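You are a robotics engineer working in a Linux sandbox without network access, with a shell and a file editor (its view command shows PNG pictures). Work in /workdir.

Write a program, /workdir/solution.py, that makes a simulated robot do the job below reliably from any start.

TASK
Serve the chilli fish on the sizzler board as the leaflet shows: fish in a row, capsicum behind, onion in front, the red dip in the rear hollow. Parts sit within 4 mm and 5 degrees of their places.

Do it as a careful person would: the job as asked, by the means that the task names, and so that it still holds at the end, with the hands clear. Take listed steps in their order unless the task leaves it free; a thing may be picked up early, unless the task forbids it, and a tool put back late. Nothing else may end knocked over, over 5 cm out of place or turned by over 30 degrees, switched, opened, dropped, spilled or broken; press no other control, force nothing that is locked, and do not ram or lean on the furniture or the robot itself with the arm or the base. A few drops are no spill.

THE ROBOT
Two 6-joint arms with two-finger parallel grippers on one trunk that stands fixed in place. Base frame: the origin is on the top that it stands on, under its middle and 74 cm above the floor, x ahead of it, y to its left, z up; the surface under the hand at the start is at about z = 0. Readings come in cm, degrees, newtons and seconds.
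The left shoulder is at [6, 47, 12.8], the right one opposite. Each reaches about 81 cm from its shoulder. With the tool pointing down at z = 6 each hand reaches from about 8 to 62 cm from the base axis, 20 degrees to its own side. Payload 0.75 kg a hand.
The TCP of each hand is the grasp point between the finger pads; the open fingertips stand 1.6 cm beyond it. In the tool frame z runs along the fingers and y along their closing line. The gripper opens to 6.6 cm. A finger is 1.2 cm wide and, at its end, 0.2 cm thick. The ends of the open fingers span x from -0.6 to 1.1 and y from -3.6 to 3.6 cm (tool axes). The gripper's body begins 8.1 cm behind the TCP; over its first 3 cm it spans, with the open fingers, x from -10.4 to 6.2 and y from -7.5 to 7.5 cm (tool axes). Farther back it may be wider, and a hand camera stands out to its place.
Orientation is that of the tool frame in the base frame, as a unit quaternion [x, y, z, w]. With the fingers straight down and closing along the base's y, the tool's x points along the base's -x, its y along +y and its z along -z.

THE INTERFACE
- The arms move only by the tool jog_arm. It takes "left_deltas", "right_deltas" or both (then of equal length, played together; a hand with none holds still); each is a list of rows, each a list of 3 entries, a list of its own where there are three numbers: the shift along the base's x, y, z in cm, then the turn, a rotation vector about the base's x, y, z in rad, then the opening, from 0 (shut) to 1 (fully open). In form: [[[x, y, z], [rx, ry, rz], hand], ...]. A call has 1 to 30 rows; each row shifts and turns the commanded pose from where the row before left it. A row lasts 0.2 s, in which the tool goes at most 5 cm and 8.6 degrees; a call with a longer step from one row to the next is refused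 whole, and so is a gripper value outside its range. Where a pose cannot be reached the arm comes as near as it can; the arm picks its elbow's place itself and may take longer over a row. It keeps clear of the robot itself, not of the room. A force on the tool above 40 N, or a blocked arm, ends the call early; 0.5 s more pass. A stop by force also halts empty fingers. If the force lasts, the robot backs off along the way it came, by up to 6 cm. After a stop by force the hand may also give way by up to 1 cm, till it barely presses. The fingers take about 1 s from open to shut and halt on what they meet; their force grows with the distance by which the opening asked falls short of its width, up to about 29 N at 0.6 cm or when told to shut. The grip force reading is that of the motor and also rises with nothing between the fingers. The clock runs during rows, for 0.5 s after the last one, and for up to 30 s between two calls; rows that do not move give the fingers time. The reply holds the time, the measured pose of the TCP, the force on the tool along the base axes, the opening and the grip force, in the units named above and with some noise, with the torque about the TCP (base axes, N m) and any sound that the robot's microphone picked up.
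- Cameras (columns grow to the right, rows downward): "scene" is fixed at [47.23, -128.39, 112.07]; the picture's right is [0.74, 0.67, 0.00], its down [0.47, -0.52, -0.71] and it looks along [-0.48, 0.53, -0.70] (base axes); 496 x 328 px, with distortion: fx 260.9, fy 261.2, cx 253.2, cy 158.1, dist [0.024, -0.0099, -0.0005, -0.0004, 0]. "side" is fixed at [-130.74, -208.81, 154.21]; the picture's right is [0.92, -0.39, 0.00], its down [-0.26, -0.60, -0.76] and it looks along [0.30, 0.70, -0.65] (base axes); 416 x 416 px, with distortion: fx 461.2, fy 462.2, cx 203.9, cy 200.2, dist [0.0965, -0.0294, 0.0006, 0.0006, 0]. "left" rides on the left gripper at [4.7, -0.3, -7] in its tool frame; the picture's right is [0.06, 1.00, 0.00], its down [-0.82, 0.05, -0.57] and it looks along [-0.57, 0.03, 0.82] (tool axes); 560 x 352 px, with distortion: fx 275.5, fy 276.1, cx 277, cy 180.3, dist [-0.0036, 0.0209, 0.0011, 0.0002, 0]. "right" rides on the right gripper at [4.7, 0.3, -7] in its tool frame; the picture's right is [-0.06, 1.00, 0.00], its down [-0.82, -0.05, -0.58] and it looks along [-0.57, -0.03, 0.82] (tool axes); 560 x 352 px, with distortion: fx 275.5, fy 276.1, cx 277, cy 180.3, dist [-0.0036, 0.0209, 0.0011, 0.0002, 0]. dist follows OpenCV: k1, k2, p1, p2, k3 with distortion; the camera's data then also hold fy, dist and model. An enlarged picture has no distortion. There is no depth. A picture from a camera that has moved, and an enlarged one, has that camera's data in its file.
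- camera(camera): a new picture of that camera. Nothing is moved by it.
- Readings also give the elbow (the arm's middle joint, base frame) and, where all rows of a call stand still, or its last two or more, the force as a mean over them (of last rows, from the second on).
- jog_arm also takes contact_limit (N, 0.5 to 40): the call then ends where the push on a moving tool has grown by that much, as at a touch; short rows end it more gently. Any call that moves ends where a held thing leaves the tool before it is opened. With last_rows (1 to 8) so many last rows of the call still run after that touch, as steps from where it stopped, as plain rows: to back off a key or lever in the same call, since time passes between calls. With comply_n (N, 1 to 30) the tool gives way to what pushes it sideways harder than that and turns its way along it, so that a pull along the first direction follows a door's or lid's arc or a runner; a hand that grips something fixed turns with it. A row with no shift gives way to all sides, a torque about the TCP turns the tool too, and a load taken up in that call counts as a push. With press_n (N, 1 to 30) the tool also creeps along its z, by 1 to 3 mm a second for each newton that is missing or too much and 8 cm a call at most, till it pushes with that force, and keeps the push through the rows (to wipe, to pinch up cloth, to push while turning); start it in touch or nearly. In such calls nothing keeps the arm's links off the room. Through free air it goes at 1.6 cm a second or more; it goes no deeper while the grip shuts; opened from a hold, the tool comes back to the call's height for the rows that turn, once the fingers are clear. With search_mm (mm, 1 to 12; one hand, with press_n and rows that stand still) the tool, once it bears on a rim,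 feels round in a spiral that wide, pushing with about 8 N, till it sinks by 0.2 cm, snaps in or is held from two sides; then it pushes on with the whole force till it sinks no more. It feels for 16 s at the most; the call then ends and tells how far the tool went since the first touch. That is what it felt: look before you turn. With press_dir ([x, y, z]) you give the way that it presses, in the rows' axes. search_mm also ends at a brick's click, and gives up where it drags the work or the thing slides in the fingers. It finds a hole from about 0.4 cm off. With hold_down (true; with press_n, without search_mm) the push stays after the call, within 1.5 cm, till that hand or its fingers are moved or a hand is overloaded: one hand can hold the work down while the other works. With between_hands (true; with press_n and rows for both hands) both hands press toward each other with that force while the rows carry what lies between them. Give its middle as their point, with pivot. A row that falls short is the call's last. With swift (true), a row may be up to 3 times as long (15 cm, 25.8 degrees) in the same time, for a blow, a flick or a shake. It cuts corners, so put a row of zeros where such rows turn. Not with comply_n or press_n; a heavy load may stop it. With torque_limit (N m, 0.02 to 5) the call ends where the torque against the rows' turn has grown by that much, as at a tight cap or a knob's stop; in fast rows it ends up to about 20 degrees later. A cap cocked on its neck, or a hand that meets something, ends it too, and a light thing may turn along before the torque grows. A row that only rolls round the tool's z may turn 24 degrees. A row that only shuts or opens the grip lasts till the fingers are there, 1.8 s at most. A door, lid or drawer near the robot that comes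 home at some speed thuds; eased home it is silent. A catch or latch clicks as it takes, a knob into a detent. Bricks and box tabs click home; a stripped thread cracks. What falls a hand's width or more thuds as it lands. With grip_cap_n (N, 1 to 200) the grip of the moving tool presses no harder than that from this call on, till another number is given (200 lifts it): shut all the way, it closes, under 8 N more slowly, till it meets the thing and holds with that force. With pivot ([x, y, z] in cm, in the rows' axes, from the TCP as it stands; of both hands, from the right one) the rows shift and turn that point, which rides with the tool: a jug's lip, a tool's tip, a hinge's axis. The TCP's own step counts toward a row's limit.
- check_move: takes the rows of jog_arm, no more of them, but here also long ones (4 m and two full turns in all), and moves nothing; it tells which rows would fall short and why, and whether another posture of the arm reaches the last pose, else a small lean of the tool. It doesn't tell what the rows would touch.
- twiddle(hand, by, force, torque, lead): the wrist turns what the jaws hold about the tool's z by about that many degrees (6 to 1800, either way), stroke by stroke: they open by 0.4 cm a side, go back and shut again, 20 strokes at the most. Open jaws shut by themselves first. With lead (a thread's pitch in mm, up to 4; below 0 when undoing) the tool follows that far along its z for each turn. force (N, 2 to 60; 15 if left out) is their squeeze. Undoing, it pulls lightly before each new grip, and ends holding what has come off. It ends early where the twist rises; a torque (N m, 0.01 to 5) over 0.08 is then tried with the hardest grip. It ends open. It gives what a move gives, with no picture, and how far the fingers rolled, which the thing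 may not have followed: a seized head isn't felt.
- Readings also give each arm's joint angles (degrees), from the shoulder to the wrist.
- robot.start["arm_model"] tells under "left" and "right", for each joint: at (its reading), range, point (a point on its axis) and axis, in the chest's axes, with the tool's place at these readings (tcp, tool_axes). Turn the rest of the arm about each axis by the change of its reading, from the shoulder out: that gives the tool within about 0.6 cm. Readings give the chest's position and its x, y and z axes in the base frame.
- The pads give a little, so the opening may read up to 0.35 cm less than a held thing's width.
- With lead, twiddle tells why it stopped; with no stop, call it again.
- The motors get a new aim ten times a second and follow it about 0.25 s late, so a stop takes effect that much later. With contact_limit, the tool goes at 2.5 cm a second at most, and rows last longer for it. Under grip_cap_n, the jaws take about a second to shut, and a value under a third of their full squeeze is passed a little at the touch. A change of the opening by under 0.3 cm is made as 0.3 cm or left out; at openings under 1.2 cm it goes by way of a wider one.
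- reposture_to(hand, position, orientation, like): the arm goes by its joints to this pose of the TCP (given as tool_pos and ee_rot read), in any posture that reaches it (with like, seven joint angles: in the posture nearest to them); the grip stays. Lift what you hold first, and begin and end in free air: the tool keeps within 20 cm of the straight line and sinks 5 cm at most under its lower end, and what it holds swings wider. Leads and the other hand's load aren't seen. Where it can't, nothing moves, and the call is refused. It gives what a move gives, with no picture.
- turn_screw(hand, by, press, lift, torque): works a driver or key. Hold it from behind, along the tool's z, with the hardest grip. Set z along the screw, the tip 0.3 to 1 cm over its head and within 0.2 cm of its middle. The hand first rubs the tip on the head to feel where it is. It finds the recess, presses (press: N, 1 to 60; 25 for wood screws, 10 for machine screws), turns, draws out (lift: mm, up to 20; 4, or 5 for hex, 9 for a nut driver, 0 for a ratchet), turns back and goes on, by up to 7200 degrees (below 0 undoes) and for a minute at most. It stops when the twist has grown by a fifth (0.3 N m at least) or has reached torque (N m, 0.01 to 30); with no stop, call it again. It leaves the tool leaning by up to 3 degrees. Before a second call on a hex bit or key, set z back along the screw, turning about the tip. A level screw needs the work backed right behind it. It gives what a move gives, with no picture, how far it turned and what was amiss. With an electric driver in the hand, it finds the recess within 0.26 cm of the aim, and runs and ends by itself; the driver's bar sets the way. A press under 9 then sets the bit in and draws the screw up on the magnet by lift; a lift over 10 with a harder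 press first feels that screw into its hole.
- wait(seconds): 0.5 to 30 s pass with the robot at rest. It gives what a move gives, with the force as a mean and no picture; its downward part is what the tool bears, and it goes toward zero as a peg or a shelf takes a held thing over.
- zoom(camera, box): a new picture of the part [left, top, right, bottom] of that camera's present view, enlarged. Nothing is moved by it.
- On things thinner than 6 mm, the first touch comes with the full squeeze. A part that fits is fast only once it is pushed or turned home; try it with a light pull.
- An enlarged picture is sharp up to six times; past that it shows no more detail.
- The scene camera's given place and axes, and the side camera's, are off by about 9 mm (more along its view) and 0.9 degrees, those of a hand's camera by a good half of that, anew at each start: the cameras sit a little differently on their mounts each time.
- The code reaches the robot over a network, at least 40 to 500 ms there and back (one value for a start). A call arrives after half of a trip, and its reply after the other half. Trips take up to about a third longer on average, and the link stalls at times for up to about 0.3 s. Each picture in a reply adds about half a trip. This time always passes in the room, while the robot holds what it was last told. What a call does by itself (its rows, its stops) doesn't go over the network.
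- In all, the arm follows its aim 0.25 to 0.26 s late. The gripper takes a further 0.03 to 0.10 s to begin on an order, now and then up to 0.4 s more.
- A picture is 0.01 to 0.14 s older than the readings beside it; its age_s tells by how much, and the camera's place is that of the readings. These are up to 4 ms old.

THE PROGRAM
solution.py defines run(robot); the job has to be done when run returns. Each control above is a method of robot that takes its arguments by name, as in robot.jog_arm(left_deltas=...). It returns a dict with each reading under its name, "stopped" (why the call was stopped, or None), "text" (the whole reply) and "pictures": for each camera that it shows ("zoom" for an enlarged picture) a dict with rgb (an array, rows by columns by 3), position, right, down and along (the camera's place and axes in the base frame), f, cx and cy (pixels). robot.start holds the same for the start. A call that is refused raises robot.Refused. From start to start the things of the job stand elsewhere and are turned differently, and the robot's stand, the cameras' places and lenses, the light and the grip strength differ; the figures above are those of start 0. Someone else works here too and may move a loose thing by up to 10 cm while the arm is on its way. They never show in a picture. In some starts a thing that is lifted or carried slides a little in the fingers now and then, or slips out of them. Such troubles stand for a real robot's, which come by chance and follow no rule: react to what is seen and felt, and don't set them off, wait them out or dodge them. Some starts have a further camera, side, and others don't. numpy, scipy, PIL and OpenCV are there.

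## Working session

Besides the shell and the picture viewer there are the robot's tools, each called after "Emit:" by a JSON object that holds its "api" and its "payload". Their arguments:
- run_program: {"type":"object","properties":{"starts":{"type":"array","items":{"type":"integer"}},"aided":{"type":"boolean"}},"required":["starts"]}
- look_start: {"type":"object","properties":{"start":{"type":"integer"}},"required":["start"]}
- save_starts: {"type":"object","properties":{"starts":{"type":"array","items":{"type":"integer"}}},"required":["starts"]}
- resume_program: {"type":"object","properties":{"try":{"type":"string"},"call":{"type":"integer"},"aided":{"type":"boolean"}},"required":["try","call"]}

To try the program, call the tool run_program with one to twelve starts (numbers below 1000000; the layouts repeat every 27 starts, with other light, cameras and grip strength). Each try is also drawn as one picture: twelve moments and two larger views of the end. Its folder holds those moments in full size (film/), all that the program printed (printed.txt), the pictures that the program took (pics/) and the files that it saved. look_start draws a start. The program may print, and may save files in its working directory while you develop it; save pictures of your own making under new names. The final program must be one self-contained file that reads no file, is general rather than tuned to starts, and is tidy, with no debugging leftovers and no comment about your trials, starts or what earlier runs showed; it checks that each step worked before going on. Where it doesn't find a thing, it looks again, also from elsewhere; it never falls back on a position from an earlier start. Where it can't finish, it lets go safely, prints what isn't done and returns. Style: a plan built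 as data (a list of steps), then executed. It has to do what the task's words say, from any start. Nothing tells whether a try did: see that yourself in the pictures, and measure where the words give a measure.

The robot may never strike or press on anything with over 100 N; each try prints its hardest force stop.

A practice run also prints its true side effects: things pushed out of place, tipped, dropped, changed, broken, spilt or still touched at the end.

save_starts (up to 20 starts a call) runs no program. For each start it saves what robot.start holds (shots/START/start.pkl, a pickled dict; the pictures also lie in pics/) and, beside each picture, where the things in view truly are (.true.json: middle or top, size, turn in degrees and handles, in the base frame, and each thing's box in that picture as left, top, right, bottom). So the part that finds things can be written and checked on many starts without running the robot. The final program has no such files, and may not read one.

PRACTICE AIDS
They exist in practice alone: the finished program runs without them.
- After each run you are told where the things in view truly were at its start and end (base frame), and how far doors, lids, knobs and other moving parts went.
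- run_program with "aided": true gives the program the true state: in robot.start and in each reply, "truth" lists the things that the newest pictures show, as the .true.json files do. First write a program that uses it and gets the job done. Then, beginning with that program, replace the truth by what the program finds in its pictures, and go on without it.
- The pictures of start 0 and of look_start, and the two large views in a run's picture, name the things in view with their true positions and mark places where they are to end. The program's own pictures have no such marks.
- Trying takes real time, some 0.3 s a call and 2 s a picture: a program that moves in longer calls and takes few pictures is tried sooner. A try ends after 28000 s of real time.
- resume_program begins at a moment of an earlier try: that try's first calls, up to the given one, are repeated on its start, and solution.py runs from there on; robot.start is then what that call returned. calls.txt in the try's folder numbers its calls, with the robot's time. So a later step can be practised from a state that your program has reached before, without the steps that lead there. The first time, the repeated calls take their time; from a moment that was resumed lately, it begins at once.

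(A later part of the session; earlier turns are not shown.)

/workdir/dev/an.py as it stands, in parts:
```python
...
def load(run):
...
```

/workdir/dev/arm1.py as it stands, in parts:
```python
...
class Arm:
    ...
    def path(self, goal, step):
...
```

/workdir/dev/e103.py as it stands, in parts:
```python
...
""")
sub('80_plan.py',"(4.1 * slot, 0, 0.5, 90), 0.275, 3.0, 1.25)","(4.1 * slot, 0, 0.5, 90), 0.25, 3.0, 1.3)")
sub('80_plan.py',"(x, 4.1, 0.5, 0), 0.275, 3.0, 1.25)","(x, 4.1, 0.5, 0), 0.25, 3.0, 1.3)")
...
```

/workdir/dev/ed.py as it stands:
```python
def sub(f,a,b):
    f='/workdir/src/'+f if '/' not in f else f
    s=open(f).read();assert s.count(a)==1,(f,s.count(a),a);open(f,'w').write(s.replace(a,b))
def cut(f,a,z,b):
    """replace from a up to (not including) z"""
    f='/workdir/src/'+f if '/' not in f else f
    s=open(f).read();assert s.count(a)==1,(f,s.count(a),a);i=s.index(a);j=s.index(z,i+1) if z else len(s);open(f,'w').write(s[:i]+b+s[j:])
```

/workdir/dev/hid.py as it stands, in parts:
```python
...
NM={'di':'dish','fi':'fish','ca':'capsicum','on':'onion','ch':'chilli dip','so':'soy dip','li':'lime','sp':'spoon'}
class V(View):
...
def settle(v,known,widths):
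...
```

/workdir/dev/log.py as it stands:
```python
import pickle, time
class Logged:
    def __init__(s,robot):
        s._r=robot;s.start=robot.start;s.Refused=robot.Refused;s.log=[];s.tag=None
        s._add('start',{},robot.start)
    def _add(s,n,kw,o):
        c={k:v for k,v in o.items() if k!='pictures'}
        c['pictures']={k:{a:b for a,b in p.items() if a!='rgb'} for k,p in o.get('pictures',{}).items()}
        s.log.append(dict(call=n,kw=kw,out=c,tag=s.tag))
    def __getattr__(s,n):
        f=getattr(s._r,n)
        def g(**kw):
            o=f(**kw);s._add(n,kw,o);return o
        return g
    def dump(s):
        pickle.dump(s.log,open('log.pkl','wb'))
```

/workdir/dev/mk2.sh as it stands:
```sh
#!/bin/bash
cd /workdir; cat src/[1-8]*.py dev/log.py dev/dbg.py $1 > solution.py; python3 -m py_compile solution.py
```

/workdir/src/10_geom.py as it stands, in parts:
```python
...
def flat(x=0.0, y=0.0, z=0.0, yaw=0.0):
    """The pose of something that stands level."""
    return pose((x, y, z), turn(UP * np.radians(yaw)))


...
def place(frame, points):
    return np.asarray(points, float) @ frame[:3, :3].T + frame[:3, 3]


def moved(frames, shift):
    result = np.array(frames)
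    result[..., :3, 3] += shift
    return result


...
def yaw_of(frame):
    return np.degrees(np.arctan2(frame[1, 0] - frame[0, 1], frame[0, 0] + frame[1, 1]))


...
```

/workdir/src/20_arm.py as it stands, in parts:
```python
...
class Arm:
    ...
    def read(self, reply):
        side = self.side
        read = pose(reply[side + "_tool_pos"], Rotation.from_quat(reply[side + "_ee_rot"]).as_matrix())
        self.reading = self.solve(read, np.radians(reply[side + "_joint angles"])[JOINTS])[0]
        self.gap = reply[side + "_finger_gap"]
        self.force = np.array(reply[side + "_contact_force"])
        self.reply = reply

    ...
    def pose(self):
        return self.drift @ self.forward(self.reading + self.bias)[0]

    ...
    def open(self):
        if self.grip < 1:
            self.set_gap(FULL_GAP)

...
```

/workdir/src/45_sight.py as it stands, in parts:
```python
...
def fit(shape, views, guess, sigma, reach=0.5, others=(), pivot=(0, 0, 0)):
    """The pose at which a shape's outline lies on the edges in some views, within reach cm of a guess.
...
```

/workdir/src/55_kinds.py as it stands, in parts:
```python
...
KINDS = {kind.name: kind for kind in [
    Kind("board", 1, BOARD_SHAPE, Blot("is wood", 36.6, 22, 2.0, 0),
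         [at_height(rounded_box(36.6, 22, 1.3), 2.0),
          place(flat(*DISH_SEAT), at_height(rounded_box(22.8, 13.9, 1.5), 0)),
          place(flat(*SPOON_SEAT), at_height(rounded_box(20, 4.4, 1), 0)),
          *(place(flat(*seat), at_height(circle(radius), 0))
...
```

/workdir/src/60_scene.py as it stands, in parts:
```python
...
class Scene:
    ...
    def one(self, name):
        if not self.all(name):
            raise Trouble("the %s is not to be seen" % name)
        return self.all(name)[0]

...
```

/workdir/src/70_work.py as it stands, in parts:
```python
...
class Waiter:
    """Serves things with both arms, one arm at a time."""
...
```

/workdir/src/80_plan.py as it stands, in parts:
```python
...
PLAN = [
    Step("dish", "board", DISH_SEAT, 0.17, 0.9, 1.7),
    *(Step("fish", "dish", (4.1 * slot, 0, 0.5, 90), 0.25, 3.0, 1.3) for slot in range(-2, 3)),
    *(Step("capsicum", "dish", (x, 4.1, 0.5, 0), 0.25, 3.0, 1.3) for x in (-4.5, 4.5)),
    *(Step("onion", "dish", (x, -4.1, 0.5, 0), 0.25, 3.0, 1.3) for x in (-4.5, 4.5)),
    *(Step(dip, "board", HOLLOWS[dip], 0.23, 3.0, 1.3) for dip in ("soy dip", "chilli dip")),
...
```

```bash
cd /workdir && cat > dev/hid3.py <<'EOF'
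"""the board's pose against the parts' true places, from the last pictures: hid3.py FILE RUN START [count]"""
import sys;sys.path.insert(0,'dev')
from hid import *
line=[l for l in open(sys.argv[1]) if l.startswith(sys.argv[3]+'|')][0].strip()
s,b,r=line.split('|');b=np.array(b.split(),float);B=flat(b[0],b[1],0,b[2]);KB=KINDS['board']
T=[(KINDS[NM[t.split()[0]]],np.array(t.split()[1:],float)) for t in r.split(';')]
T=[(k,flat(*v)@pose(-k.middle)) for k,v in T]
P=sorted(glob.glob('runs/%s_start%s/pics/*_[lr]*t.png'%(sys.argv[2],s)),key=lambda p:int(os.path.basename(p).split('_')[0]))[-int(sys.argv[4]):]
for p in P:
    v=V(p);g=v.frame.copy();bs=None
    for dx in(-1.6,0,1.6):
        for dy in(-1.6,0,1.6):
            v.frame=moved(g,[dx,dy,0]);sc,n=settle(v,T,(1,1,.6,.3,.2,.12))
            if bs is None or sc>bs[0]: bs=sc,n,v.frame.copy()
    v.frame=bs[2]
    fb=fit(KB.shape,[v],B,(.3,.3,.01,.002,.002,.02),.4,[place(f,k.cloud) for k,f in T],(-4.5,2.6,2))
    print(os.path.basename(p),'eye',np.round(v.eye,0),'parts fit %.2f'%(bs[0]/max(bs[1],1)),'board %.2f n %d doubt %.2f'%fb[1:],'%.2f %.2f yaw %.2f'%(*fb.frame[:2,3],yaw_of(fb.frame)))
EOF
python3 dev/hid3.py dev/t035.txt 035 1122 40; sed -n '/def align/,/def sight/p' src/60_scene.py | grep -v DBG
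```

```text
1002_left.png eye [38. 13. 17.] parts fit 0.45 board 0.45 n 55 doubt 0.15 35.89 13.97 yaw -89.27
1004_left.png eye [38.  9. 17.] parts fit 0.47 board 0.53 n 50 doubt 0.30 35.90 13.46 yaw -90.07
1007_left.png eye [43. 23. 17.] parts fit 0.23 board 0.42 n 78 doubt 0.04 35.52 13.53 yaw -91.29
1009_left.png eye [45. 23. 16.] parts fit 0.23 board 0.99 n 44 doubt 0.30 35.41 13.54 yaw -91.80
1011_left.png eye [43. 23. 17.] parts fit 0.53 board 0.48 n 57 doubt 0.04 35.80 13.39 yaw -90.64
1013_left.png eye [41. 14. 17.] parts fit 0.62 board 0.86 n 63 doubt 0.26 35.96 13.48 yaw -90.69
1015_left.png eye [33. 23. 18.] parts fit 0.17 board 0.32 n 19 doubt 0.30 35.68 13.52 yaw -90.01
1017_left.png eye [33. 13. 16.] parts fit 0.51 board 0.00 n 11 doubt 0.30 35.60 13.50 yaw -91.00
1019_left.png eye [35. -1. 17.] parts fit 0.49 board 0.14 n 87 doubt 0.30 35.52 13.58 yaw -92.79
1021_left.png eye [26. -3. 14.] parts fit 0.23 board 0.39 n 39 doubt 0.30 35.69 13.60 yaw -89.87
1023_left.png eye [30.  8. 13.] parts fit 0.54 board 0.05 n 38 doubt 0.29 35.66 13.42 yaw -90.56
1026_left.png eye [43. -2. 17.] parts fit 0.44 board 0.54 n 103 doubt 0.03 35.37 13.57 yaw -91.27
1028_left.png eye [33.  1. 13.] parts fit 0.49 board 0.41 n 29 doubt 0.30 35.72 13.70 yaw -89.44
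1030_left.png eye [41.  9. 14.] parts fit 0.44 board 0.19 n 33 doubt 0.23 35.54 13.92 yaw -91.25
1033_left.png eye [30. 22. 26.] parts fit 0.34 board 0.64 n 108 doubt 0.08 35.34 13.60 yaw -92.88
1035_left.png eye [27. -1. 15.] parts fit 0.37 board 0.25 n 81 doubt 0.06 35.78 13.56 yaw -90.59
1038_left.png eye [39. 16. 30.] parts fit 0.51 board 0.52 n 152 doubt 0.04 35.51 14.05 yaw -90.16
1040_left.png eye [43. 16. 30.] parts fit 0.48 board 0.56 n 147 doubt 0.04 35.50 13.93 yaw -90.04
1043_left.png eye [37. 19. 31.] parts fit 0.56 board 0.57 n 99 doubt 0.04 35.83 13.32 yaw -91.26
1045_left.png eye [40. 26. 19.] parts fit 0.26 board 0.25 n 92 doubt 0.24 35.62 13.74 yaw -93.12
1047_left.png eye [41. 22. 19.] parts fit 0.26 board 0.03 n 56 doubt 0.30 35.74 13.48 yaw -90.63
1049_left.png eye [41. 26. 18.] parts fit 0.37 board 0.37 n 57 doubt 0.08 35.21 13.75 yaw -92.47
1051_left.png eye [41. 22. 18.] parts fit 0.34 board 0.23 n 71 doubt 0.10 35.09 13.97 yaw -94.69
1053_left.png eye [38. 17. 18.] parts fit 0.40 board 0.56 n 55 doubt 0.05 35.90 13.82 yaw -90.54
1055_left.png eye [38. 13. 17.] parts fit 0.43 board 0.45 n 54 doubt 0.20 35.94 13.83 yaw -89.81
1057_left.png eye [38.  9. 17.] parts fit 0.46 board 0.57 n 48 doubt 0.30 35.82 13.52 yaw -91.56
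1060_left.png eye [43. 23. 17.] parts fit 0.24 board 0.46 n 81 doubt 0.03 35.53 13.51 yaw -90.87
1062_left.png eye [45. 23. 16.] parts fit 0.19 board 0.90 n 50 doubt 0.30 35.65 13.45 yaw -89.96
1064_left.png eye [43. 23. 17.] parts fit 0.55 board 0.53 n 57 doubt 0.04 35.90 13.42 yaw -90.40
1066_left.png eye [42. 14. 17.] parts fit 0.55 board 0.86 n 63 doubt 0.26 35.90 13.44 yaw -90.25
1068_left.png eye [33. 22. 18.] parts fit 0.18 board 0.21 n 18 doubt 0.30 35.61 13.34 yaw -90.85
1070_left.png eye [33. 14. 17.] parts fit 0.51 board 0.17 n 18 doubt 0.30 35.98 13.45 yaw -89.97
1072_left.png eye [35. -1. 16.] parts fit 0.50 board 0.24 n 89 doubt 0.05 35.53 13.85 yaw -92.14
1074_left.png eye [26. -3. 14.] parts fit 0.20 board 0.60 n 40 doubt 0.13 36.32 13.57 yaw -89.65
1076_left.png eye [30.  8. 13.] parts fit 0.46 board 0.10 n 38 doubt 0.22 35.68 13.45 yaw -90.72
1079_left.png eye [43. -2. 17.] parts fit 0.44 board 0.53 n 101 doubt 0.03 35.35 13.57 yaw -91.26
1082_left.png eye [33.  1. 13.] parts fit 0.50 board 0.38 n 30 doubt 0.30 35.74 13.66 yaw -89.15
1084_left.png eye [42. 10. 12.] parts fit 0.47 board 0.42 n 28 doubt 0.18 35.08 13.77 yaw -90.98
1086_left.png eye [30. 22. 26.] parts fit 0.36 board 0.67 n 104 doubt 0.08 35.34 13.44 yaw -92.56
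1088_left.png eye [28. -1. 15.] parts fit 0.37 board 0.25 n 81 doubt 0.06 35.76 13.64 yaw -90.58
    def align(self, view, bearer, spot):
        """Corrects the arm's drift so that, round a spot, a bearer shows where it stands. Gives the doubt."""
        pivot = place(inverse(bearer.frame), spot)
        sigma, others = (0.3, 0.3, 0.15, 0.01, 0.01, 0.01), self.in_front(bearer)
        fits = (fit(bearer.kind.shape, [view], bearer.frame, sigma, reach, others, pivot) for reach in (0.8, 0.3, 1.5))
        found = best(itertools.islice(fits, 2), 0.7)
        if bearer.kind.name == "board" and found.count > 20:
            found = best(itertools.chain([found], fits), 0.7)
        if bearer.kind.name == "tray":
            if found.count < 40 or np.linalg.norm(place(found.frame, pivot) - spot) > 0.6:
                return np.inf
        elif found.share < 0.4 and found.count > 30:
            raise Trouble("the %s is not where it was" % bearer.kind.name)
        if found.share < 0.55:
            return np.inf
        view.arm.drift = bearer.frame @ inverse(found.frame) @ view.arm.drift
        view.update()
        return found.doubt

    def sight(self, thing, view, enough=-1, reach=0.7):
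```

View /workdir/runs/035_start1122/film.png

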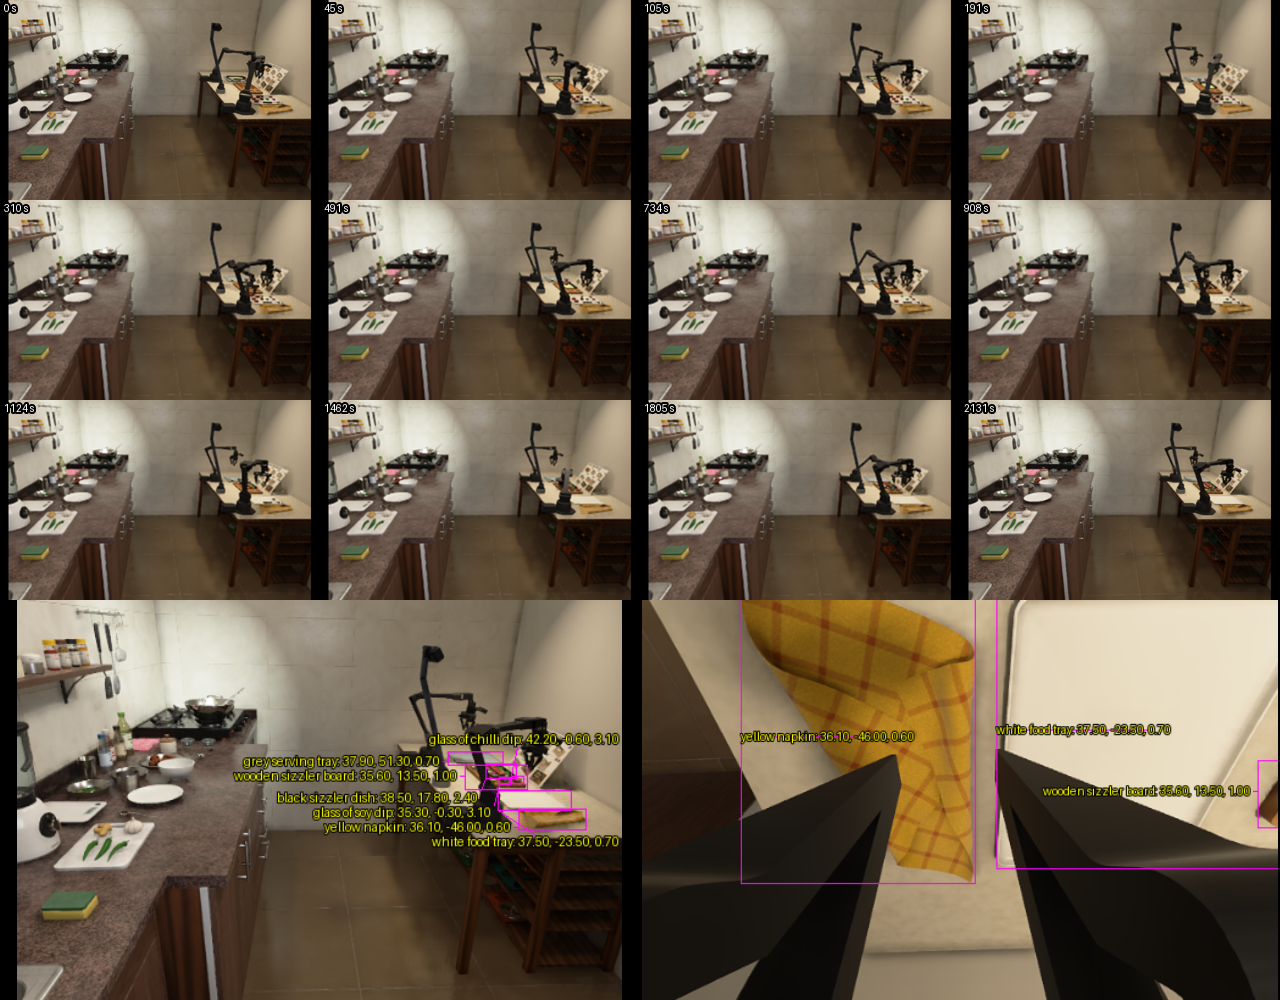

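```bash
cd /workdir && python3 - <<'EOF'
import glob,re,numpy as np
for run in sorted(glob.glob('runs/030_*'))+sorted(glob.glob('runs/027_*')):
    N=open(run+'/notes.txt').read()
    R=N.split('ROUND')[1:]
    out=[]
    for r in R:
        d=re.findall(r'CHECK dish (\d+) (\S+) (\S+)',r)
        p=[float(x[1]) for x in re.findall(r'CHECK (?:fish|capsicum|onion) (\d+) (\S+) (\S+)',r)]
        out.append('dish '+','.join('%s/%s'%(x[1],x[2]) for x in d if float(x[1])<5)+' pc n=%d'%len(p)+(' max %.2f'%max(p) if p and max(p)<3 else ''))
    print(run[5:],' | '.join(out))
EOF
```

```text
030_start1082 dish 0.19/-2.0,0.07/0.4 pc n=26 | dish 0.09/0.4 pc n=9 max 0.24
030_start1083 dish 0.20/0.1,0.04/0.5 pc n=25 | dish 0.13/0.7 pc n=11 max 0.31 | dish 0.13/0.7 pc n=9 max 0.24
030_start1085 dish 0.16/-0.3 pc n=26 | dish 0.16/-0.3 pc n=9 max 0.23
030_start1086 dish 0.12/-1.3,0.07/0.3 pc n=21 | dish 0.08/0.4 pc n=9 max 0.21
030_start1091 dish 0.38/0.1,0.10/0.2 pc n=28 | dish 0.11/0.2 pc n=9 max 0.18
030_start1092 dish 0.26/0.1,0.06/0.3 pc n=29 | dish 0.06/0.2 pc n=9 max 0.22
030_start1095 dish 0.15/0.0 pc n=26 | dish 0.14/0.1 pc n=9 max 0.22
030_start1097 dish 0.13/0.0 pc n=26 | dish 0.13/0.0 pc n=9 max 0.22
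030_start1099 dish 0.10/0.4 pc n=24 | dish 0.08/0.4 pc n=9 max 0.21
030_start1101 dish 0.19/-0.7,0.10/0.7 pc n=30 | dish 0.19/-0.0 pc n=9 max 0.23
030_start1102 dish 0.28/-0.8,0.12/-0.5 pc n=25 | dish 0.11/-0.6 pc n=9 max 0.23
030_start1103 dish 0.26/-0.6,0.11/0.5 pc n=23 | dish 0.11/0.5 pc n=9 max 0.23
027_start1080 dish 0.17/-0.5,0.11/0.2 pc n=26 | dish 0.16/0.3 pc n=9 max 0.20
027_start1081 dish 0.06/-0.7 pc n=22 | dish 0.08/-0.7 pc n=9 max 0.25
027_start1084 dish 0.20/-0.6,0.03/0.6 pc n=23 | dish 0.03/0.5 pc n=9 max 0.18
027_start1087 dish 0.14/-1.2,0.08/0.7 pc n=21 | dish 0.06/0.7 pc n=9 max 0.19
027_start1088 dish 0.41/-2.6,0.04/0.6 pc n=22 | dish 0.02/0.7 pc n=10 max 0.30 | dish 0.02/0.7 pc n=9 max 0.24
027_start1089 dish 0.20/-0.6,0.07/0.6 pc n=23 | dish 0.04/0.5 pc n=9 max 0.15
027_start1090 dish 0.13/0.2 pc n=24 | dish 0.19/0.1 pc n=9 max 0.24
027_start1093 dish 0.04/-0.8 pc n=21 | dish 0.05/-0.7 pc n=9 max 0.28
027_start1094 dish 0.28/-0.7,0.08/-0.2 pc n=26 | dish 0.07/-0.5 pc n=9 max 0.17
027_start1096 dish 0.24/-1.1,0.11/0.3 pc n=23 | dish 0.14/0.3 pc n=9 max 0.22
027_start1098 dish 0.15/-0.8 pc n=26 | dish 0.16/-0.9 pc n=9 max 0.16
027_start1100 dish 0.09/-0.2 pc n=20 | dish 0.09/-0.2 pc n=9 max 0.23
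```

```bash
cd /workdir && python3 - <<'EOF'
import json,glob,os,numpy as np
run='runs/035_start1122'
P=sorted(glob.glob(run+'/pics/*_[lr]*t.json'),key=lambda p:int(os.path.basename(p).split('_')[0]))
s=''
for p in P:
    j=json.load(open(p));x,y,z=j['position']
    if z>24 and 20<x<60 and 0<y<35: s+='%s(%.0f,%.0f,%.0f) '%(os.path.basename(p)[:-5].replace('_left','L').replace('_right','R'),x,y,z)
print(s)
EOF
```

```text
000L(33,17,28) 003L(38,13,30) 006L(26,6,31) 009L(23,26,31) 011L(35,34,31) 108L(38,14,31) 110L(26,6,32) 112L(22,26,32) 115L(35,34,32) 138L(38,19,31) 142L(40,19,30) 144L(44,18,30) 166L(40,19,30) 769L(27,21,26) 772L(29,20,25) 774L(36,20,24) 801L(27,21,27) 833L(40,19,30) 835L(44,18,30) 947L(27,21,27) 952L(40,18,30) 954L(44,18,30) 957L(38,19,31) 1033L(27,21,27) 1038L(40,18,30) 1040L(44,18,29) 1043L(38,19,32) 1086L(27,20,27) 
```

```bash
cd /workdir && cat > dev/e104.py <<'EOF'
from ed import *
sub('80_plan.py','DISH_SEAT, 0.17, 0.9, 1.7)','DISH_SEAT, 0.16, 0.95, 1.35)')
sub('80_plan.py',"(4.1 * slot, 0, 0.5, 90), 0.25, 3.0, 1.3)","(4.1 * slot, 0, 0.5, 90), 0.25, 3.0, 1.22)")
sub('80_plan.py',"(x, 4.1, 0.5, 0), 0.25, 3.0, 1.3)","(x, 4.1, 0.5, 0), 0.25, 3.0, 1.22)")
sub('80_plan.py',"(x, -4.1, 0.5, 0), 0.25, 3.0, 1.3)","(x, -4.1, 0.5, 0), 0.25, 3.0, 1.22)")
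EOF
PYTHONPATH=dev python3 dev/e104.py && cat > dev/x16.py <<'EOF'
_places,_go=Waiter.places,Waiter.go_through
ROUNDS=[0]
def _g(s):
    ROUNDS[0]+=1;_go(s)
def _p(s,step):
    P=_places(s,step);B=s.scene.one('board').frame
    plain=abs(B[1,3]-13.5)<1.2 and abs(yaw_of(B)+91)<1.5
    if ROUNDS[0]==1 and not plain:
        d=B[:3,:2]@(np.array([.2,.2]) if B[1,3]>5 else np.array([-.2,.15]))
        if step.what=='dish': return [moved(P[0],d)]
        if step.on=='dish': return [P[0],moved(P[1],d/2)]
    return P
Waiter.places,Waiter.go_through=_p,_g
EOF
dev/mk2.sh dev/x16.py
```

```text
(no output)
```

Emit:
{"api": "run_program", "payload": {"starts": [1122,1121,1116,1113,1105,1111,1124], "aided": true}}

```text
start 1122: the program ran to its end; ended at 108 s after 57 calls; force stops 0; side effects: none; picture: runs/036_start1122/film.png
truly, at the start (base frame, cm): wooden sizzler board middle [35.6, 13.5, 1.0], turned -91.0 degrees; black sizzler dish middle [38.1, 54.9, 1.4], turned -3.0 degrees; glazed chilli fish piece middle [27.2, -16.0, 1.6], turned -12.0 degrees; glazed chilli fish piece middle [27.2, -22.4, 1.6], turned 13.0 degrees; glazed chilli fish piece middle [26.9, -29.0, 1.6], turned -22.0 degrees; glazed chilli fish piece middle [34.5, -16.4, 1.6], turned 8.0 degrees; glazed chilli fish piece middle [35.7, -22.2, 1.6], turned -106.0 degrees; capsicum chunk middle [40.2, -13.5, 1.3], turned -108.0 degrees; capsicum chunk middle [41.0, -22.6, 1.3], turned -102.0 degrees; red onion chunk middle [47.7, -16.3, 1.3], turned -77.0 degrees; red onion chunk middle [47.5, -22.8, 1.3], turned -102.0 degrees; glass of chilli dip middle [47.3, 42.9, 2.1], turned -93.0 degrees; glass of soy dip middle [38.3, 43.4, 2.1], turned -93.0 degrees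; black handled serving spoon middle [41.8, -31.4, 1.1], turned 178.0 degrees; white food tray middle [37.5, -23.5, 0.7], turned -92.0 degrees; sizzler leaflet middle [62.7, 14.6, 13.3], turned -92.0 degrees
truly, at the end (base frame, cm): wooden sizzler board middle [35.6, 13.5, 1.0], turned -91.0 degrees; black sizzler dish middle [38.1, 54.9, 1.4], turned -3.0 degrees; glazed chilli fish piece middle [27.2, -16.0, 1.6], turned -12.0 degrees; glazed chilli fish piece middle [27.2, -22.4, 1.6], turned 13.0 degrees; glazed chilli fish piece middle [26.9, -29.0, 1.6], turned -22.0 degrees; glazed chilli fish piece middle [34.5, -16.4, 1.6], turned 8.0 degrees; glazed chilli fish piece middle [35.7, -22.2, 1.6], turned -106.0 degrees; capsicum chunk middle [40.2, -13.5, 1.3], turned -108.0 degrees; glass of chilli dip middle [47.3, 42.9, 2.1], turned -93.0 degrees; glass of soy dip middle [38.3, 43.4, 2.1], turned -93.0 degrees; lime half middle [29.1, 43.8, 1.5], turned -93.0 degrees; black handled serving spoon middle [41.8, -31.4, 1.1], turned 178.0 degrees; grey serving tray middle [38.0, 51.3, 0.7], turned -93.0 degrees; yellow napkin middle [36.1, -46.0, 0.6], its own corners [[28.7, -45.8, 0.1], [18.4, -55.4, 0.2], [37.1, -39.7, 0.2], [55.5, -39.3, 0.9]], 54% lying open; white food tray middle [37.5, -23.5, 0.7], turned -92.0 degrees
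CRASH ^^^^^^^^^^^^^^^^^^^^^^^^^^^^
  File "solution.py", line 2083, in _g
    try: _go(s,goal,*a,**k)
         ~~~^^^^^^^^^^^^^^^
TypeError: Waiter.go_through() takes 1 positional argument but 5 were given

start 1121: the program ran to its end; ended at 84 s after 56 calls; force stops 0; side effects: none; picture: runs/036_start1121/film.png
truly, at the start (base frame, cm): wooden sizzler board middle [35.5, 8.8, 1.0], turned -88.0 degrees; black sizzler dish middle [37.5, 45.1, 1.4], turned 0.0 degrees; glazed chilli fish piece middle [27.2, -20.4, 1.6], turned -7.0 degrees; glazed chilli fish piece middle [27.7, -26.8, 1.6], turned 18.0 degrees; glazed chilli fish piece middle [27.9, -33.4, 1.6], turned -17.0 degrees; glazed chilli fish piece middle [34.5, -20.3, 1.6], turned 13.0 degrees; glazed chilli fish piece middle [35.0, -26.7, 1.6], turned -2.0 degrees; capsicum chunk middle [41.0, -20.6, 1.3], turned -85.0 degrees; capsicum chunk middle [41.5, -25.9, 1.3], turned -97.0 degrees; red onion chunk middle [49.7, -19.6, 1.3], turned -113.0 degrees; red onion chunk middle [48.0, -25.6, 1.3], turned -97.0 degrees; glass of chilli dip middle [47.3, 33.6, 2.1], turned -90.0 degrees; glass of soy dip middle [38.3, 33.6, 2.1], turned -90.0 degrees; lime half middle [29.0, 33.6, 1.5], turned -90.0 degrees; black handled serving spoon middle [42.9, -34.7, 1.1], turned -177.0 degrees; white food tray middle [38.1, -27.1, 0.7], turned -87.0 degrees
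truly, at the end (base frame, cm): wooden sizzler board middle [35.5, 8.8, 1.0], turned -88.0 degrees; black sizzler dish middle [37.5, 45.1, 1.4], turned 0.0 degrees; glazed chilli fish piece middle [27.2, -20.4, 1.6], turned -7.0 degrees; glazed chilli fish piece middle [27.7, -26.8, 1.6], turned 18.0 degrees; glazed chilli fish piece middle [27.9, -33.4, 1.6], turned -17.0 degrees; glazed chilli fish piece middle [34.5, -20.3, 1.6], turned 13.0 degrees; glazed chilli fish piece middle [35.0, -26.7, 1.6], turned -2.0 degrees; red onion chunk middle [49.7, -19.6, 1.3], turned -113.0 degrees; red onion chunk middle [48.0, -25.6, 1.3], turned -97.0 degrees; glass of chilli dip middle [47.3, 33.6, 2.1], turned -90.0 degrees; glass of soy dip middle [38.3, 33.6, 2.1], turned -90.0 degrees; lime half middle [29.0, 33.6, 1.5], turned -90.0 degrees; black handled serving spoon middle [42.9, -34.7, 1.1], turned -177.0 degrees; grey serving tray middle [37.5, 41.5, 0.7], turned -90.0 degrees; yellow napkin middle [36.1, -51.0, 0.6], its own corners [[28.7, -50.8, 0.1], [18.4, -60.4, 0.2], [37.1, -44.7, 0.2], [55.5, -44.3, 0.9]], 54% lying open; white food tray middle [38.1, -27.1, 0.7], turned -87.0 degrees
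CRASH ^^^^^^^^^^^^^^^^^^^^^^^^^^^^
  File "solution.py", line 2083, in _g
    try: _go(s,goal,*a,**k)
         ~~~^^^^^^^^^^^^^^^
TypeError: Waiter.go_through() takes 1 positional argument but 5 were given

start 1116: the program ran to its end; ended at 107 s after 57 calls; force stops 0; side effects: none; picture: runs/036_start1116/film.png
truly, at the start (base frame, cm): wooden sizzler board middle [35.2, 3.7, 1.0], turned -84.0 degrees; black sizzler dish middle [38.6, 45.0, 1.4], turned -11.0 degrees; glazed chilli fish piece middle [38.8, -37.2, 1.6], turned 37.0 degrees; glazed chilli fish piece middle [27.2, -29.7, 1.6], turned 15.0 degrees; glazed chilli fish piece middle [27.8, -21.0, 1.6], turned 15.0 degrees; glazed chilli fish piece middle [34.3, -23.5, 1.6], turned 10.0 degrees; glazed chilli fish piece middle [34.5, -30.0, 1.6], turned -5.0 degrees; capsicum chunk middle [42.3, -21.2, 1.3], turned 125.0 degrees; capsicum chunk middle [30.8, -36.4, 1.3], turned -91.0 degrees; red onion chunk middle [42.4, -29.9, 1.3], turned 134.0 degrees; red onion chunk middle [47.5, -29.5, 1.3], turned -100.0 degrees; glass of chilli dip middle [46.0, 31.8, 2.1], turned -101.0 degrees; glass of soy dip middle [37.2, 33.6, 2.1], turned -101.0 degrees; black handled serving spoon middle [47.7, -43.6, 0.7], turned 179.0 degrees; white food tray middle [37.5, -30.5, 0.7], turned -90.0 degrees; sizzler leaflet middle [62.2, 4.0, 13.3], turned -90.0 degrees
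truly, at the end (base frame, cm): wooden sizzler board middle [35.2, 3.7, 1.0], turned -84.0 degrees; black sizzler dish middle [38.6, 45.0, 1.4], turned -11.0 degrees; glazed chilli fish piece middle [38.8, -37.2, 1.6], turned 37.0 degrees; glazed chilli fish piece middle [27.2, -29.7, 1.6], turned 15.0 degrees; glazed chilli fish piece middle [27.8, -21.0, 1.6], turned 15.0 degrees; glazed chilli fish piece middle [34.3, -23.5, 1.6], turned 10.0 degrees; glazed chilli fish piece middle [34.5, -30.0, 1.6], turned -5.0 degrees; capsicum chunk middle [42.3, -21.2, 1.3], turned 125.0 degrees; capsicum chunk middle [30.8, -36.4, 1.3], turned -91.0 degrees; red onion chunk middle [42.4, -29.9, 1.3], turned 134.0 degrees; red onion chunk middle [47.5, -29.5, 1.3], turned -100.0 degrees; glass of chilli dip middle [46.0, 31.8, 2.1], turned -101.0 degrees; glass of soy dip middle [37.2, 33.6, 2.1], turned -101.0 degrees; black handled serving spoon middle [47.7, -43.6, 0.7], turned 179.0 degrees; grey serving tray middle [37.9, 41.5, 0.7], turned -101.0 degrees; white food tray middle [37.5, -30.5, 0.7], turned -90.0 degrees
CRASH ^^^^^^^^^^^^^^^^^^^^^^^^^^^^
  File "solution.py", line 2083, in _g
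    try: _go(s,goal,*a,**k)
         ~~~^^^^^^^^^^^^^^^
TypeError: Waiter.go_through() takes 1 positional argument but 5 were given

start 1113: the program ran to its end; ended at 83 s after 54 calls; force stops 0; side effects: none; picture: runs/036_start1113/film.png
truly, at the start (base frame, cm): wooden sizzler board middle [31.6, -1.9, 1.0], turned -94.0 degrees; black sizzler dish middle [33.0, 36.9, 1.4], turned 1.0 degrees; glazed chilli fish piece middle [22.9, -30.6, 1.6], turned -9.0 degrees; glazed chilli fish piece middle [23.2, -37.0, 1.6], turned 16.0 degrees; glazed chilli fish piece middle [23.2, -43.6, 1.6], turned -19.0 degrees; glazed chilli fish piece middle [30.2, -30.6, 1.6], turned 11.0 degrees; glazed chilli fish piece middle [30.5, -37.1, 1.6], turned -4.0 degrees; capsicum chunk middle [36.9, -30.0, 1.3], turned -74.0 degrees; capsicum chunk middle [38.2, -36.5, 1.3], turned -168.0 degrees; red onion chunk middle [42.8, -29.3, 1.3], turned -122.0 degrees; red onion chunk middle [43.5, -36.3, 1.3], turned -99.0 degrees; glass of chilli dip middle [42.9, 25.5, 2.1], turned -89.0 degrees; glass of soy dip middle [33.9, 25.4, 2.1], turned -89.0 degrees; lime half middle [24.6, 25.3, 1.5], turned -89.0 degrees; black handled serving spoon middle [38.2, -45.3, 1.1], turned -179.0 degrees; grey serving tray middle [33.0, 33.3, 0.7], turned -89.0 degrees
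truly, at the end (base frame, cm): wooden sizzler board middle [31.6, -1.9, 1.0], turned -94.0 degrees; black sizzler dish middle [33.0, 36.9, 1.4], turned 1.0 degrees; glazed chilli fish piece middle [22.9, -30.6, 1.6], turned -9.0 degrees; glazed chilli fish piece middle [23.2, -37.0, 1.6], turned 16.0 degrees; glazed chilli fish piece middle [23.2, -43.6, 1.6], turned -19.0 degrees; glazed chilli fish piece middle [30.2, -30.6, 1.6], turned 11.0 degrees; glazed chilli fish piece middle [30.5, -37.1, 1.6], turned -4.0 degrees; capsicum chunk middle [36.9, -30.0, 1.3], turned -74.0 degrees; capsicum chunk middle [38.2, -36.5, 1.3], turned -168.0 degrees; red onion chunk middle [42.8, -29.3, 1.3], turned -122.0 degrees; red onion chunk middle [43.5, -36.3, 1.3], turned -99.0 degrees; glass of chilli dip middle [42.9, 25.5, 2.1], turned -89.0 degrees; glass of soy dip middle [33.9, 25.4, 2.1], turned -89.0 degrees; lime half middle [24.6, 25.3, 1.5], turned -89.0 degrees; black handled serving spoon middle [38.2, -45.3, 1.1], turned -179.0 degrees; grey serving tray middle [33.0, 33.3, 0.7], turned -89.0 degrees
CRASH ^^^^^^^^^^^^^^^^^^^^^^^^^^^^
  File "solution.py", line 2083, in _g
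    try: _go(s,goal,*a,**k)
         ~~~^^^^^^^^^^^^^^^
TypeError: Waiter.go_through() takes 1 positional argument but 5 were given

start 1105: the program ran to its end; ended at 92 s after 59 calls; force stops 0; side effects: none; picture: runs/036_start1105/film.png
truly, at the start (base frame, cm): wooden sizzler board middle [35.7, 17.0, 1.0], turned -88.0 degrees; black sizzler dish middle [37.3, 54.8, 1.4], turned 0.0 degrees; glazed chilli fish piece middle [27.0, -8.3, 1.6], turned -10.0 degrees; glazed chilli fish piece middle [27.2, -14.7, 1.6], turned 15.0 degrees; glazed chilli fish piece middle [27.4, -24.0, 1.6], turned -64.0 degrees; glazed chilli fish piece middle [39.9, -9.3, 1.6], turned 93.0 degrees; glazed chilli fish piece middle [34.5, -15.0, 1.6], turned -5.0 degrees; capsicum chunk middle [46.8, -7.5, 1.3], turned 38.0 degrees; red onion chunk middle [41.2, -16.3, 1.3], turned 51.0 degrees; red onion chunk middle [47.5, -14.5, 1.3], turned -100.0 degrees; glass of chilli dip middle [47.0, 43.3, 2.1], turned -90.0 degrees; glass of soy dip middle [38.0, 43.3, 2.1], turned -90.0 degrees; lime half middle [28.7, 43.4, 1.5], turned -90.0 degrees; black handled serving spoon middle [42.0, -23.3, 1.1], turned -180.0 degrees; white food tray middle [37.5, -15.5, 0.7], turned -90.0 degrees; yellow napkin middle [36.1, -41.0, 0.6], its own corners [[28.7, -40.8, 0.1], [18.4, -50.4, 0.2], [37.1, -34.7, 0.2], [55.5, -34.3, 0.9]], 54% lying open
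truly, at the end (base frame, cm): wooden sizzler board middle [35.7, 17.0, 1.0], turned -88.0 degrees; black sizzler dish middle [37.3, 54.8, 1.4], turned 0.0 degrees; glazed chilli fish piece middle [27.0, -8.3, 1.6], turned -10.0 degrees; glazed chilli fish piece middle [27.2, -14.7, 1.6], turned 15.0 degrees; glazed chilli fish piece middle [27.4, -24.0, 1.6], turned -64.0 degrees; glazed chilli fish piece middle [39.9, -9.3, 1.6], turned 93.0 degrees; glazed chilli fish piece middle [34.5, -15.0, 1.6], turned -5.0 degrees; capsicum chunk middle [46.8, -7.5, 1.3], turned 38.0 degrees; capsicum chunk middle [46.6, -28.6, 0.9], turned -173.0 degrees; red onion chunk middle [41.2, -16.3, 1.3], turned 51.0 degrees; red onion chunk middle [47.5, -14.5, 1.3], turned -100.0 degrees; glass of chilli dip middle [47.0, 43.3, 2.1], turned -90.0 degrees; glass of soy dip middle [38.0, 43.3, 2.1], turned -90.0 degrees; lime half middle [28.7, 43.4, 1.5], turned -90.0 degrees; black handled serving spoon middle [42.0, -23.3, 1.1], turned -180.0 degrees; grey serving tray middle [37.2, 51.2, 0.7], turned -90.0 degrees
CRASH ^^^^^^^^^^^^^^^^^^^^^^^^^^^^
  File "solution.py", line 2083, in _g
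    try: _go(s,goal,*a,**k)
         ~~~^^^^^^^^^^^^^^^
TypeError: Waiter.go_through() takes 1 positional argument but 5 were given

start 1111: the program ran to its end; ended at 94 s after 61 calls; force stops 0; side effects: none; picture: runs/036_start1111/film.png
truly, at the start (base frame, cm): wooden sizzler board middle [36.3, 2.2, 1.0], turned -87.0 degrees; black sizzler dish middle [36.7, 42.6, 1.4], turned -2.0 degrees; glazed chilli fish piece middle [40.9, -29.2, 1.6], turned -176.0 degrees; glazed chilli fish piece middle [27.8, -32.3, 1.6], turned 18.0 degrees; glazed chilli fish piece middle [29.2, -41.8, 1.6], turned 1.0 degrees; glazed chilli fish piece middle [34.3, -22.6, 1.6], turned -167.0 degrees; glazed chilli fish piece middle [26.8, -23.9, 1.6], turned 86.0 degrees; capsicum chunk middle [41.7, -23.4, 1.3], turned -171.0 degrees; capsicum chunk middle [41.9, -34.4, 1.3], turned 75.0 degrees; red onion chunk middle [47.7, -24.6, 1.3], turned -72.0 degrees; red onion chunk middle [47.0, -29.8, 1.3], turned 174.0 degrees; glass of chilli dip middle [46.0, 30.8, 2.1], turned -92.0 degrees; glass of soy dip middle [37.0, 31.1, 2.1], turned -92.0 degrees; lime half middle [27.7, 31.5, 1.5], turned -92.0 degrees; black handled serving spoon middle [43.0, -40.1, 1.1], turned -177.0 degrees; sizzler leaflet middle [63.8, 3.4, 13.3], turned -90.0 degrees
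truly, at the end (base frame, cm): wooden sizzler board middle [36.3, 2.2, 1.0], turned -87.0 degrees; black sizzler dish middle [36.7, 42.6, 1.4], turned -2.0 degrees; glazed chilli fish piece middle [40.9, -29.2, 1.6], turned -176.0 degrees; glazed chilli fish piece middle [27.8, -32.3, 1.6], turned 18.0 degrees; glazed chilli fish piece middle [29.2, -41.8, 1.6], turned 1.0 degrees; glazed chilli fish piece middle [34.3, -22.6, 1.6], turned -167.0 degrees; glazed chilli fish piece middle [26.8, -23.9, 1.6], turned 86.0 degrees; capsicum chunk middle [41.7, -23.4, 1.3], turned -171.0 degrees; capsicum chunk middle [41.9, -34.4, 1.3], turned 75.0 degrees; red onion chunk middle [47.7, -24.6, 1.3], turned -72.0 degrees; red onion chunk middle [47.0, -29.8, 1.3], turned 174.0 degrees; glass of chilli dip middle [46.0, 30.8, 2.1], turned -92.0 degrees; glass of soy dip middle [37.0, 31.1, 2.1], turned -92.0 degrees; lime half middle [27.7, 31.5, 1.5], turned -92.0 degrees; black handled serving spoon middle [43.0, -40.1, 1.1], turned -177.0 degrees; grey serving tray middle [36.5, 39.0, 0.7], turned -92.0 degrees
CRASH ^^^^^^^^^^^^^^^^^^^^^^^^^^^^
  File "solution.py", line 2083, in _g
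    try: _go(s,goal,*a,**k)
         ~~~^^^^^^^^^^^^^^^
TypeError: Waiter.go_through() takes 1 positional argument but 5 were given

start 1124: the program ran to its end; ended at 89 s after 58 calls; force stops 0; side effects: none; picture: runs/036_start1124/film.png
truly, at the start (base frame, cm): wooden sizzler board middle [35.3, 8.0, 1.0], turned -82.0 degrees; black sizzler dish middle [37.2, 48.5, 1.4], turned 6.0 degrees; glazed chilli fish piece middle [27.5, -20.8, 1.6], turned -7.0 degrees; glazed chilli fish piece middle [28.0, -27.2, 1.6], turned 18.0 degrees; glazed chilli fish piece middle [28.5, -36.5, 1.6], turned -72.0 degrees; glazed chilli fish piece middle [34.3, -18.7, 1.6], turned 114.0 degrees; glazed chilli fish piece middle [35.4, -27.1, 1.6], turned -2.0 degrees; capsicum chunk middle [41.4, -17.1, 1.3], turned -1.0 degrees; capsicum chunk middle [41.8, -26.3, 1.3], turned -97.0 degrees; red onion chunk middle [47.4, -17.5, 1.3], turned -74.0 degrees; red onion chunk middle [48.3, -26.0, 1.3], turned -97.0 degrees; glass of chilli dip middle [48.2, 38.2, 2.1], turned -84.0 degrees; glass of soy dip middle [39.3, 37.1, 2.1], turned -84.0 degrees; lime half middle [30.0, 36.1, 1.5], turned -84.0 degrees; black handled serving spoon middle [43.3, -35.0, 1.1], turned -177.0 degrees; white food tray middle [38.4, -27.5, 0.7], turned -87.0 degrees
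truly, at the end (base frame, cm): wooden sizzler board middle [35.3, 8.0, 1.0], turned -82.0 degrees; black sizzler dish middle [37.2, 48.5, 1.4], turned 6.0 degrees; glazed chilli fish piece middle [27.5, -20.8, 1.6], turned -7.0 degrees; glazed chilli fish piece middle [28.0, -27.2, 1.6], turned 18.0 degrees; glazed chilli fish piece middle [28.5, -36.5, 1.6], turned -72.0 degrees; glazed chilli fish piece middle [34.3, -18.7, 1.6], turned 114.0 degrees; glazed chilli fish piece middle [35.4, -27.1, 1.6], turned -2.0 degrees; capsicum chunk middle [41.4, -17.1, 1.3], turned -1.0 degrees; capsicum chunk middle [41.8, -26.3, 1.3], turned -97.0 degrees; red onion chunk middle [47.4, -17.5, 1.3], turned -74.0 degrees; red onion chunk middle [48.3, -26.0, 1.3], turned -97.0 degrees; glass of chilli dip middle [48.2, 38.2, 2.1], turned -84.0 degrees; glass of soy dip middle [39.3, 37.1, 2.1], turned -84.0 degrees; lime half middle [30.0, 36.1, 1.5], turned -84.0 degrees; black handled serving spoon middle [43.3, -35.0, 1.1], turned -177.0 degrees; grey serving tray middle [37.6, 44.9, 0.7], turned -84.0 degrees
CRASH ^^^^^^^^^^^^^^^^^^^^^^^^^^^^
  File "solution.py", line 2083, in _g
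    try: _go(s,goal,*a,**k)
         ~~~^^^^^^^^^^^^^^^
TypeError: Waiter.go_through() takes 1 positional argument but 5 were given
```

```bash
cd /workdir; for f in runs/036_*/notes.txt; do echo "== $f"; grep -E "ROUND|CHECK dish|TROUBLE|FINAL|CRASH|UNSERVE|nudge" $f | cut -c1-260; done
```

```text
== runs/036_start1105/notes.txt
ROUND
CHECK dish 0 33.54 88.1 t=79 far
CRASH Traceback (most recent call last):
    ROUNDS[0]+=1;_go(s)
FINAL difar fifar fifar fifar fifar fifar cafar cafar onfar onfar sofar chfar spfar lifar t=92 spent 1 cpu 9
== runs/036_start1111/notes.txt
ROUND
CHECK dish 0 35.74 84.6 t=80 far
CRASH Traceback (most recent call last):
    ROUNDS[0]+=1;_go(s)
FINAL difar fifar fifar fifar fifar fifar cafar cafar onfar onfar sofar chfar spfar lifar t=93 spent 1 cpu 9
== runs/036_start1113/notes.txt
ROUND
CHECK dish 0 34.37 94.9 t=75 far
CRASH Traceback (most recent call last):
    ROUNDS[0]+=1;_go(s)
FINAL difar fifar fifar fifar fifar fifar cafar cafar onfar onfar sofar chfar spfar lifar t=82 spent 1 cpu 8
== runs/036_start1116/notes.txt
ROUND
CHECK dish 0 36.52 73.6 t=91 far
CRASH Traceback (most recent call last):
    ROUNDS[0]+=1;_go(s)
FINAL difar fifar fifar fifar fifar fifar cafar cafar onfar onfar sofar chfar spfar lifar t=106 spent 1 cpu 9
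== runs/036_start1121/notes.txt
ROUND
CHECK dish 0 31.99 88.5 t=77 far
CRASH Traceback (most recent call last):
    ROUNDS[0]+=1;_go(s)
FINAL difar fifar fifar fifar fifar fifar cafar cafar onfar onfar sofar chfar spfar lifar t=84 spent 1 cpu 9
== runs/036_start1122/notes.txt
ROUND
CHECK dish 0 36.98 88.3 t=93 far
CRASH Traceback (most recent call last):
    ROUNDS[0]+=1;_go(s)
FINAL difar fifar fifar fifar fifar fifar cafar cafar onfar onfar sofar chfar spfar lifar t=108 spent 1 cpu 8
== runs/036_start1124/notes.txt
ROUND
CHECK dish 0 35.88 89.0 t=81 far
CRASH Traceback (most recent call last):
    ROUNDS[0]+=1;_go(s)
FINAL difar fifar fifar fifar fifar fifar cafar cafar onfar onfar sofar chfar spfar lifar t=88 spent 1 cpu 8
```

```bash
cd /workdir && sed -i 's/_places/hook_places0/g; s/_go(s)/hook_round0(s)/; s/hook_places0,_go=/hook_places0,hook_round0=/; s/def _g(s)/def hook_round(s)/; s/def _p(s,step)/def hook_places(s,step)/; s/=_p,_g$/=hook_places,hook_round/' dev/x16.py && cat dev/x16.py && grep -cE "hook_|ROUNDS" dev/log.py dev/dbg.py; dev/mk2.sh dev/x16.py
```

```text
hook_places0,hook_round0=Waiter.places,Waiter.go_through
ROUNDS=[0]
def hook_round(s):
    ROUNDS[0]+=1;hook_round0(s)
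def hook_places(s,step):
    P=hook_places0(s,step);B=s.scene.one('board').frame
    plain=abs(B[1,3]-13.5)<1.2 and abs(yaw_of(B)+91)<1.5
    if ROUNDS[0]==1 and not plain:
        d=B[:3,:2]@(np.array([.2,.2]) if B[1,3]>5 else np.array([-.2,.15]))
        if step.what=='dish': return [moved(P[0],d)]
        if step.on=='dish': return [P[0],moved(P[1],d/2)]
    return P
Waiter.places,Waiter.go_through=hook_places,hook_round
dev/log.py:0
dev/dbg.py:0
```

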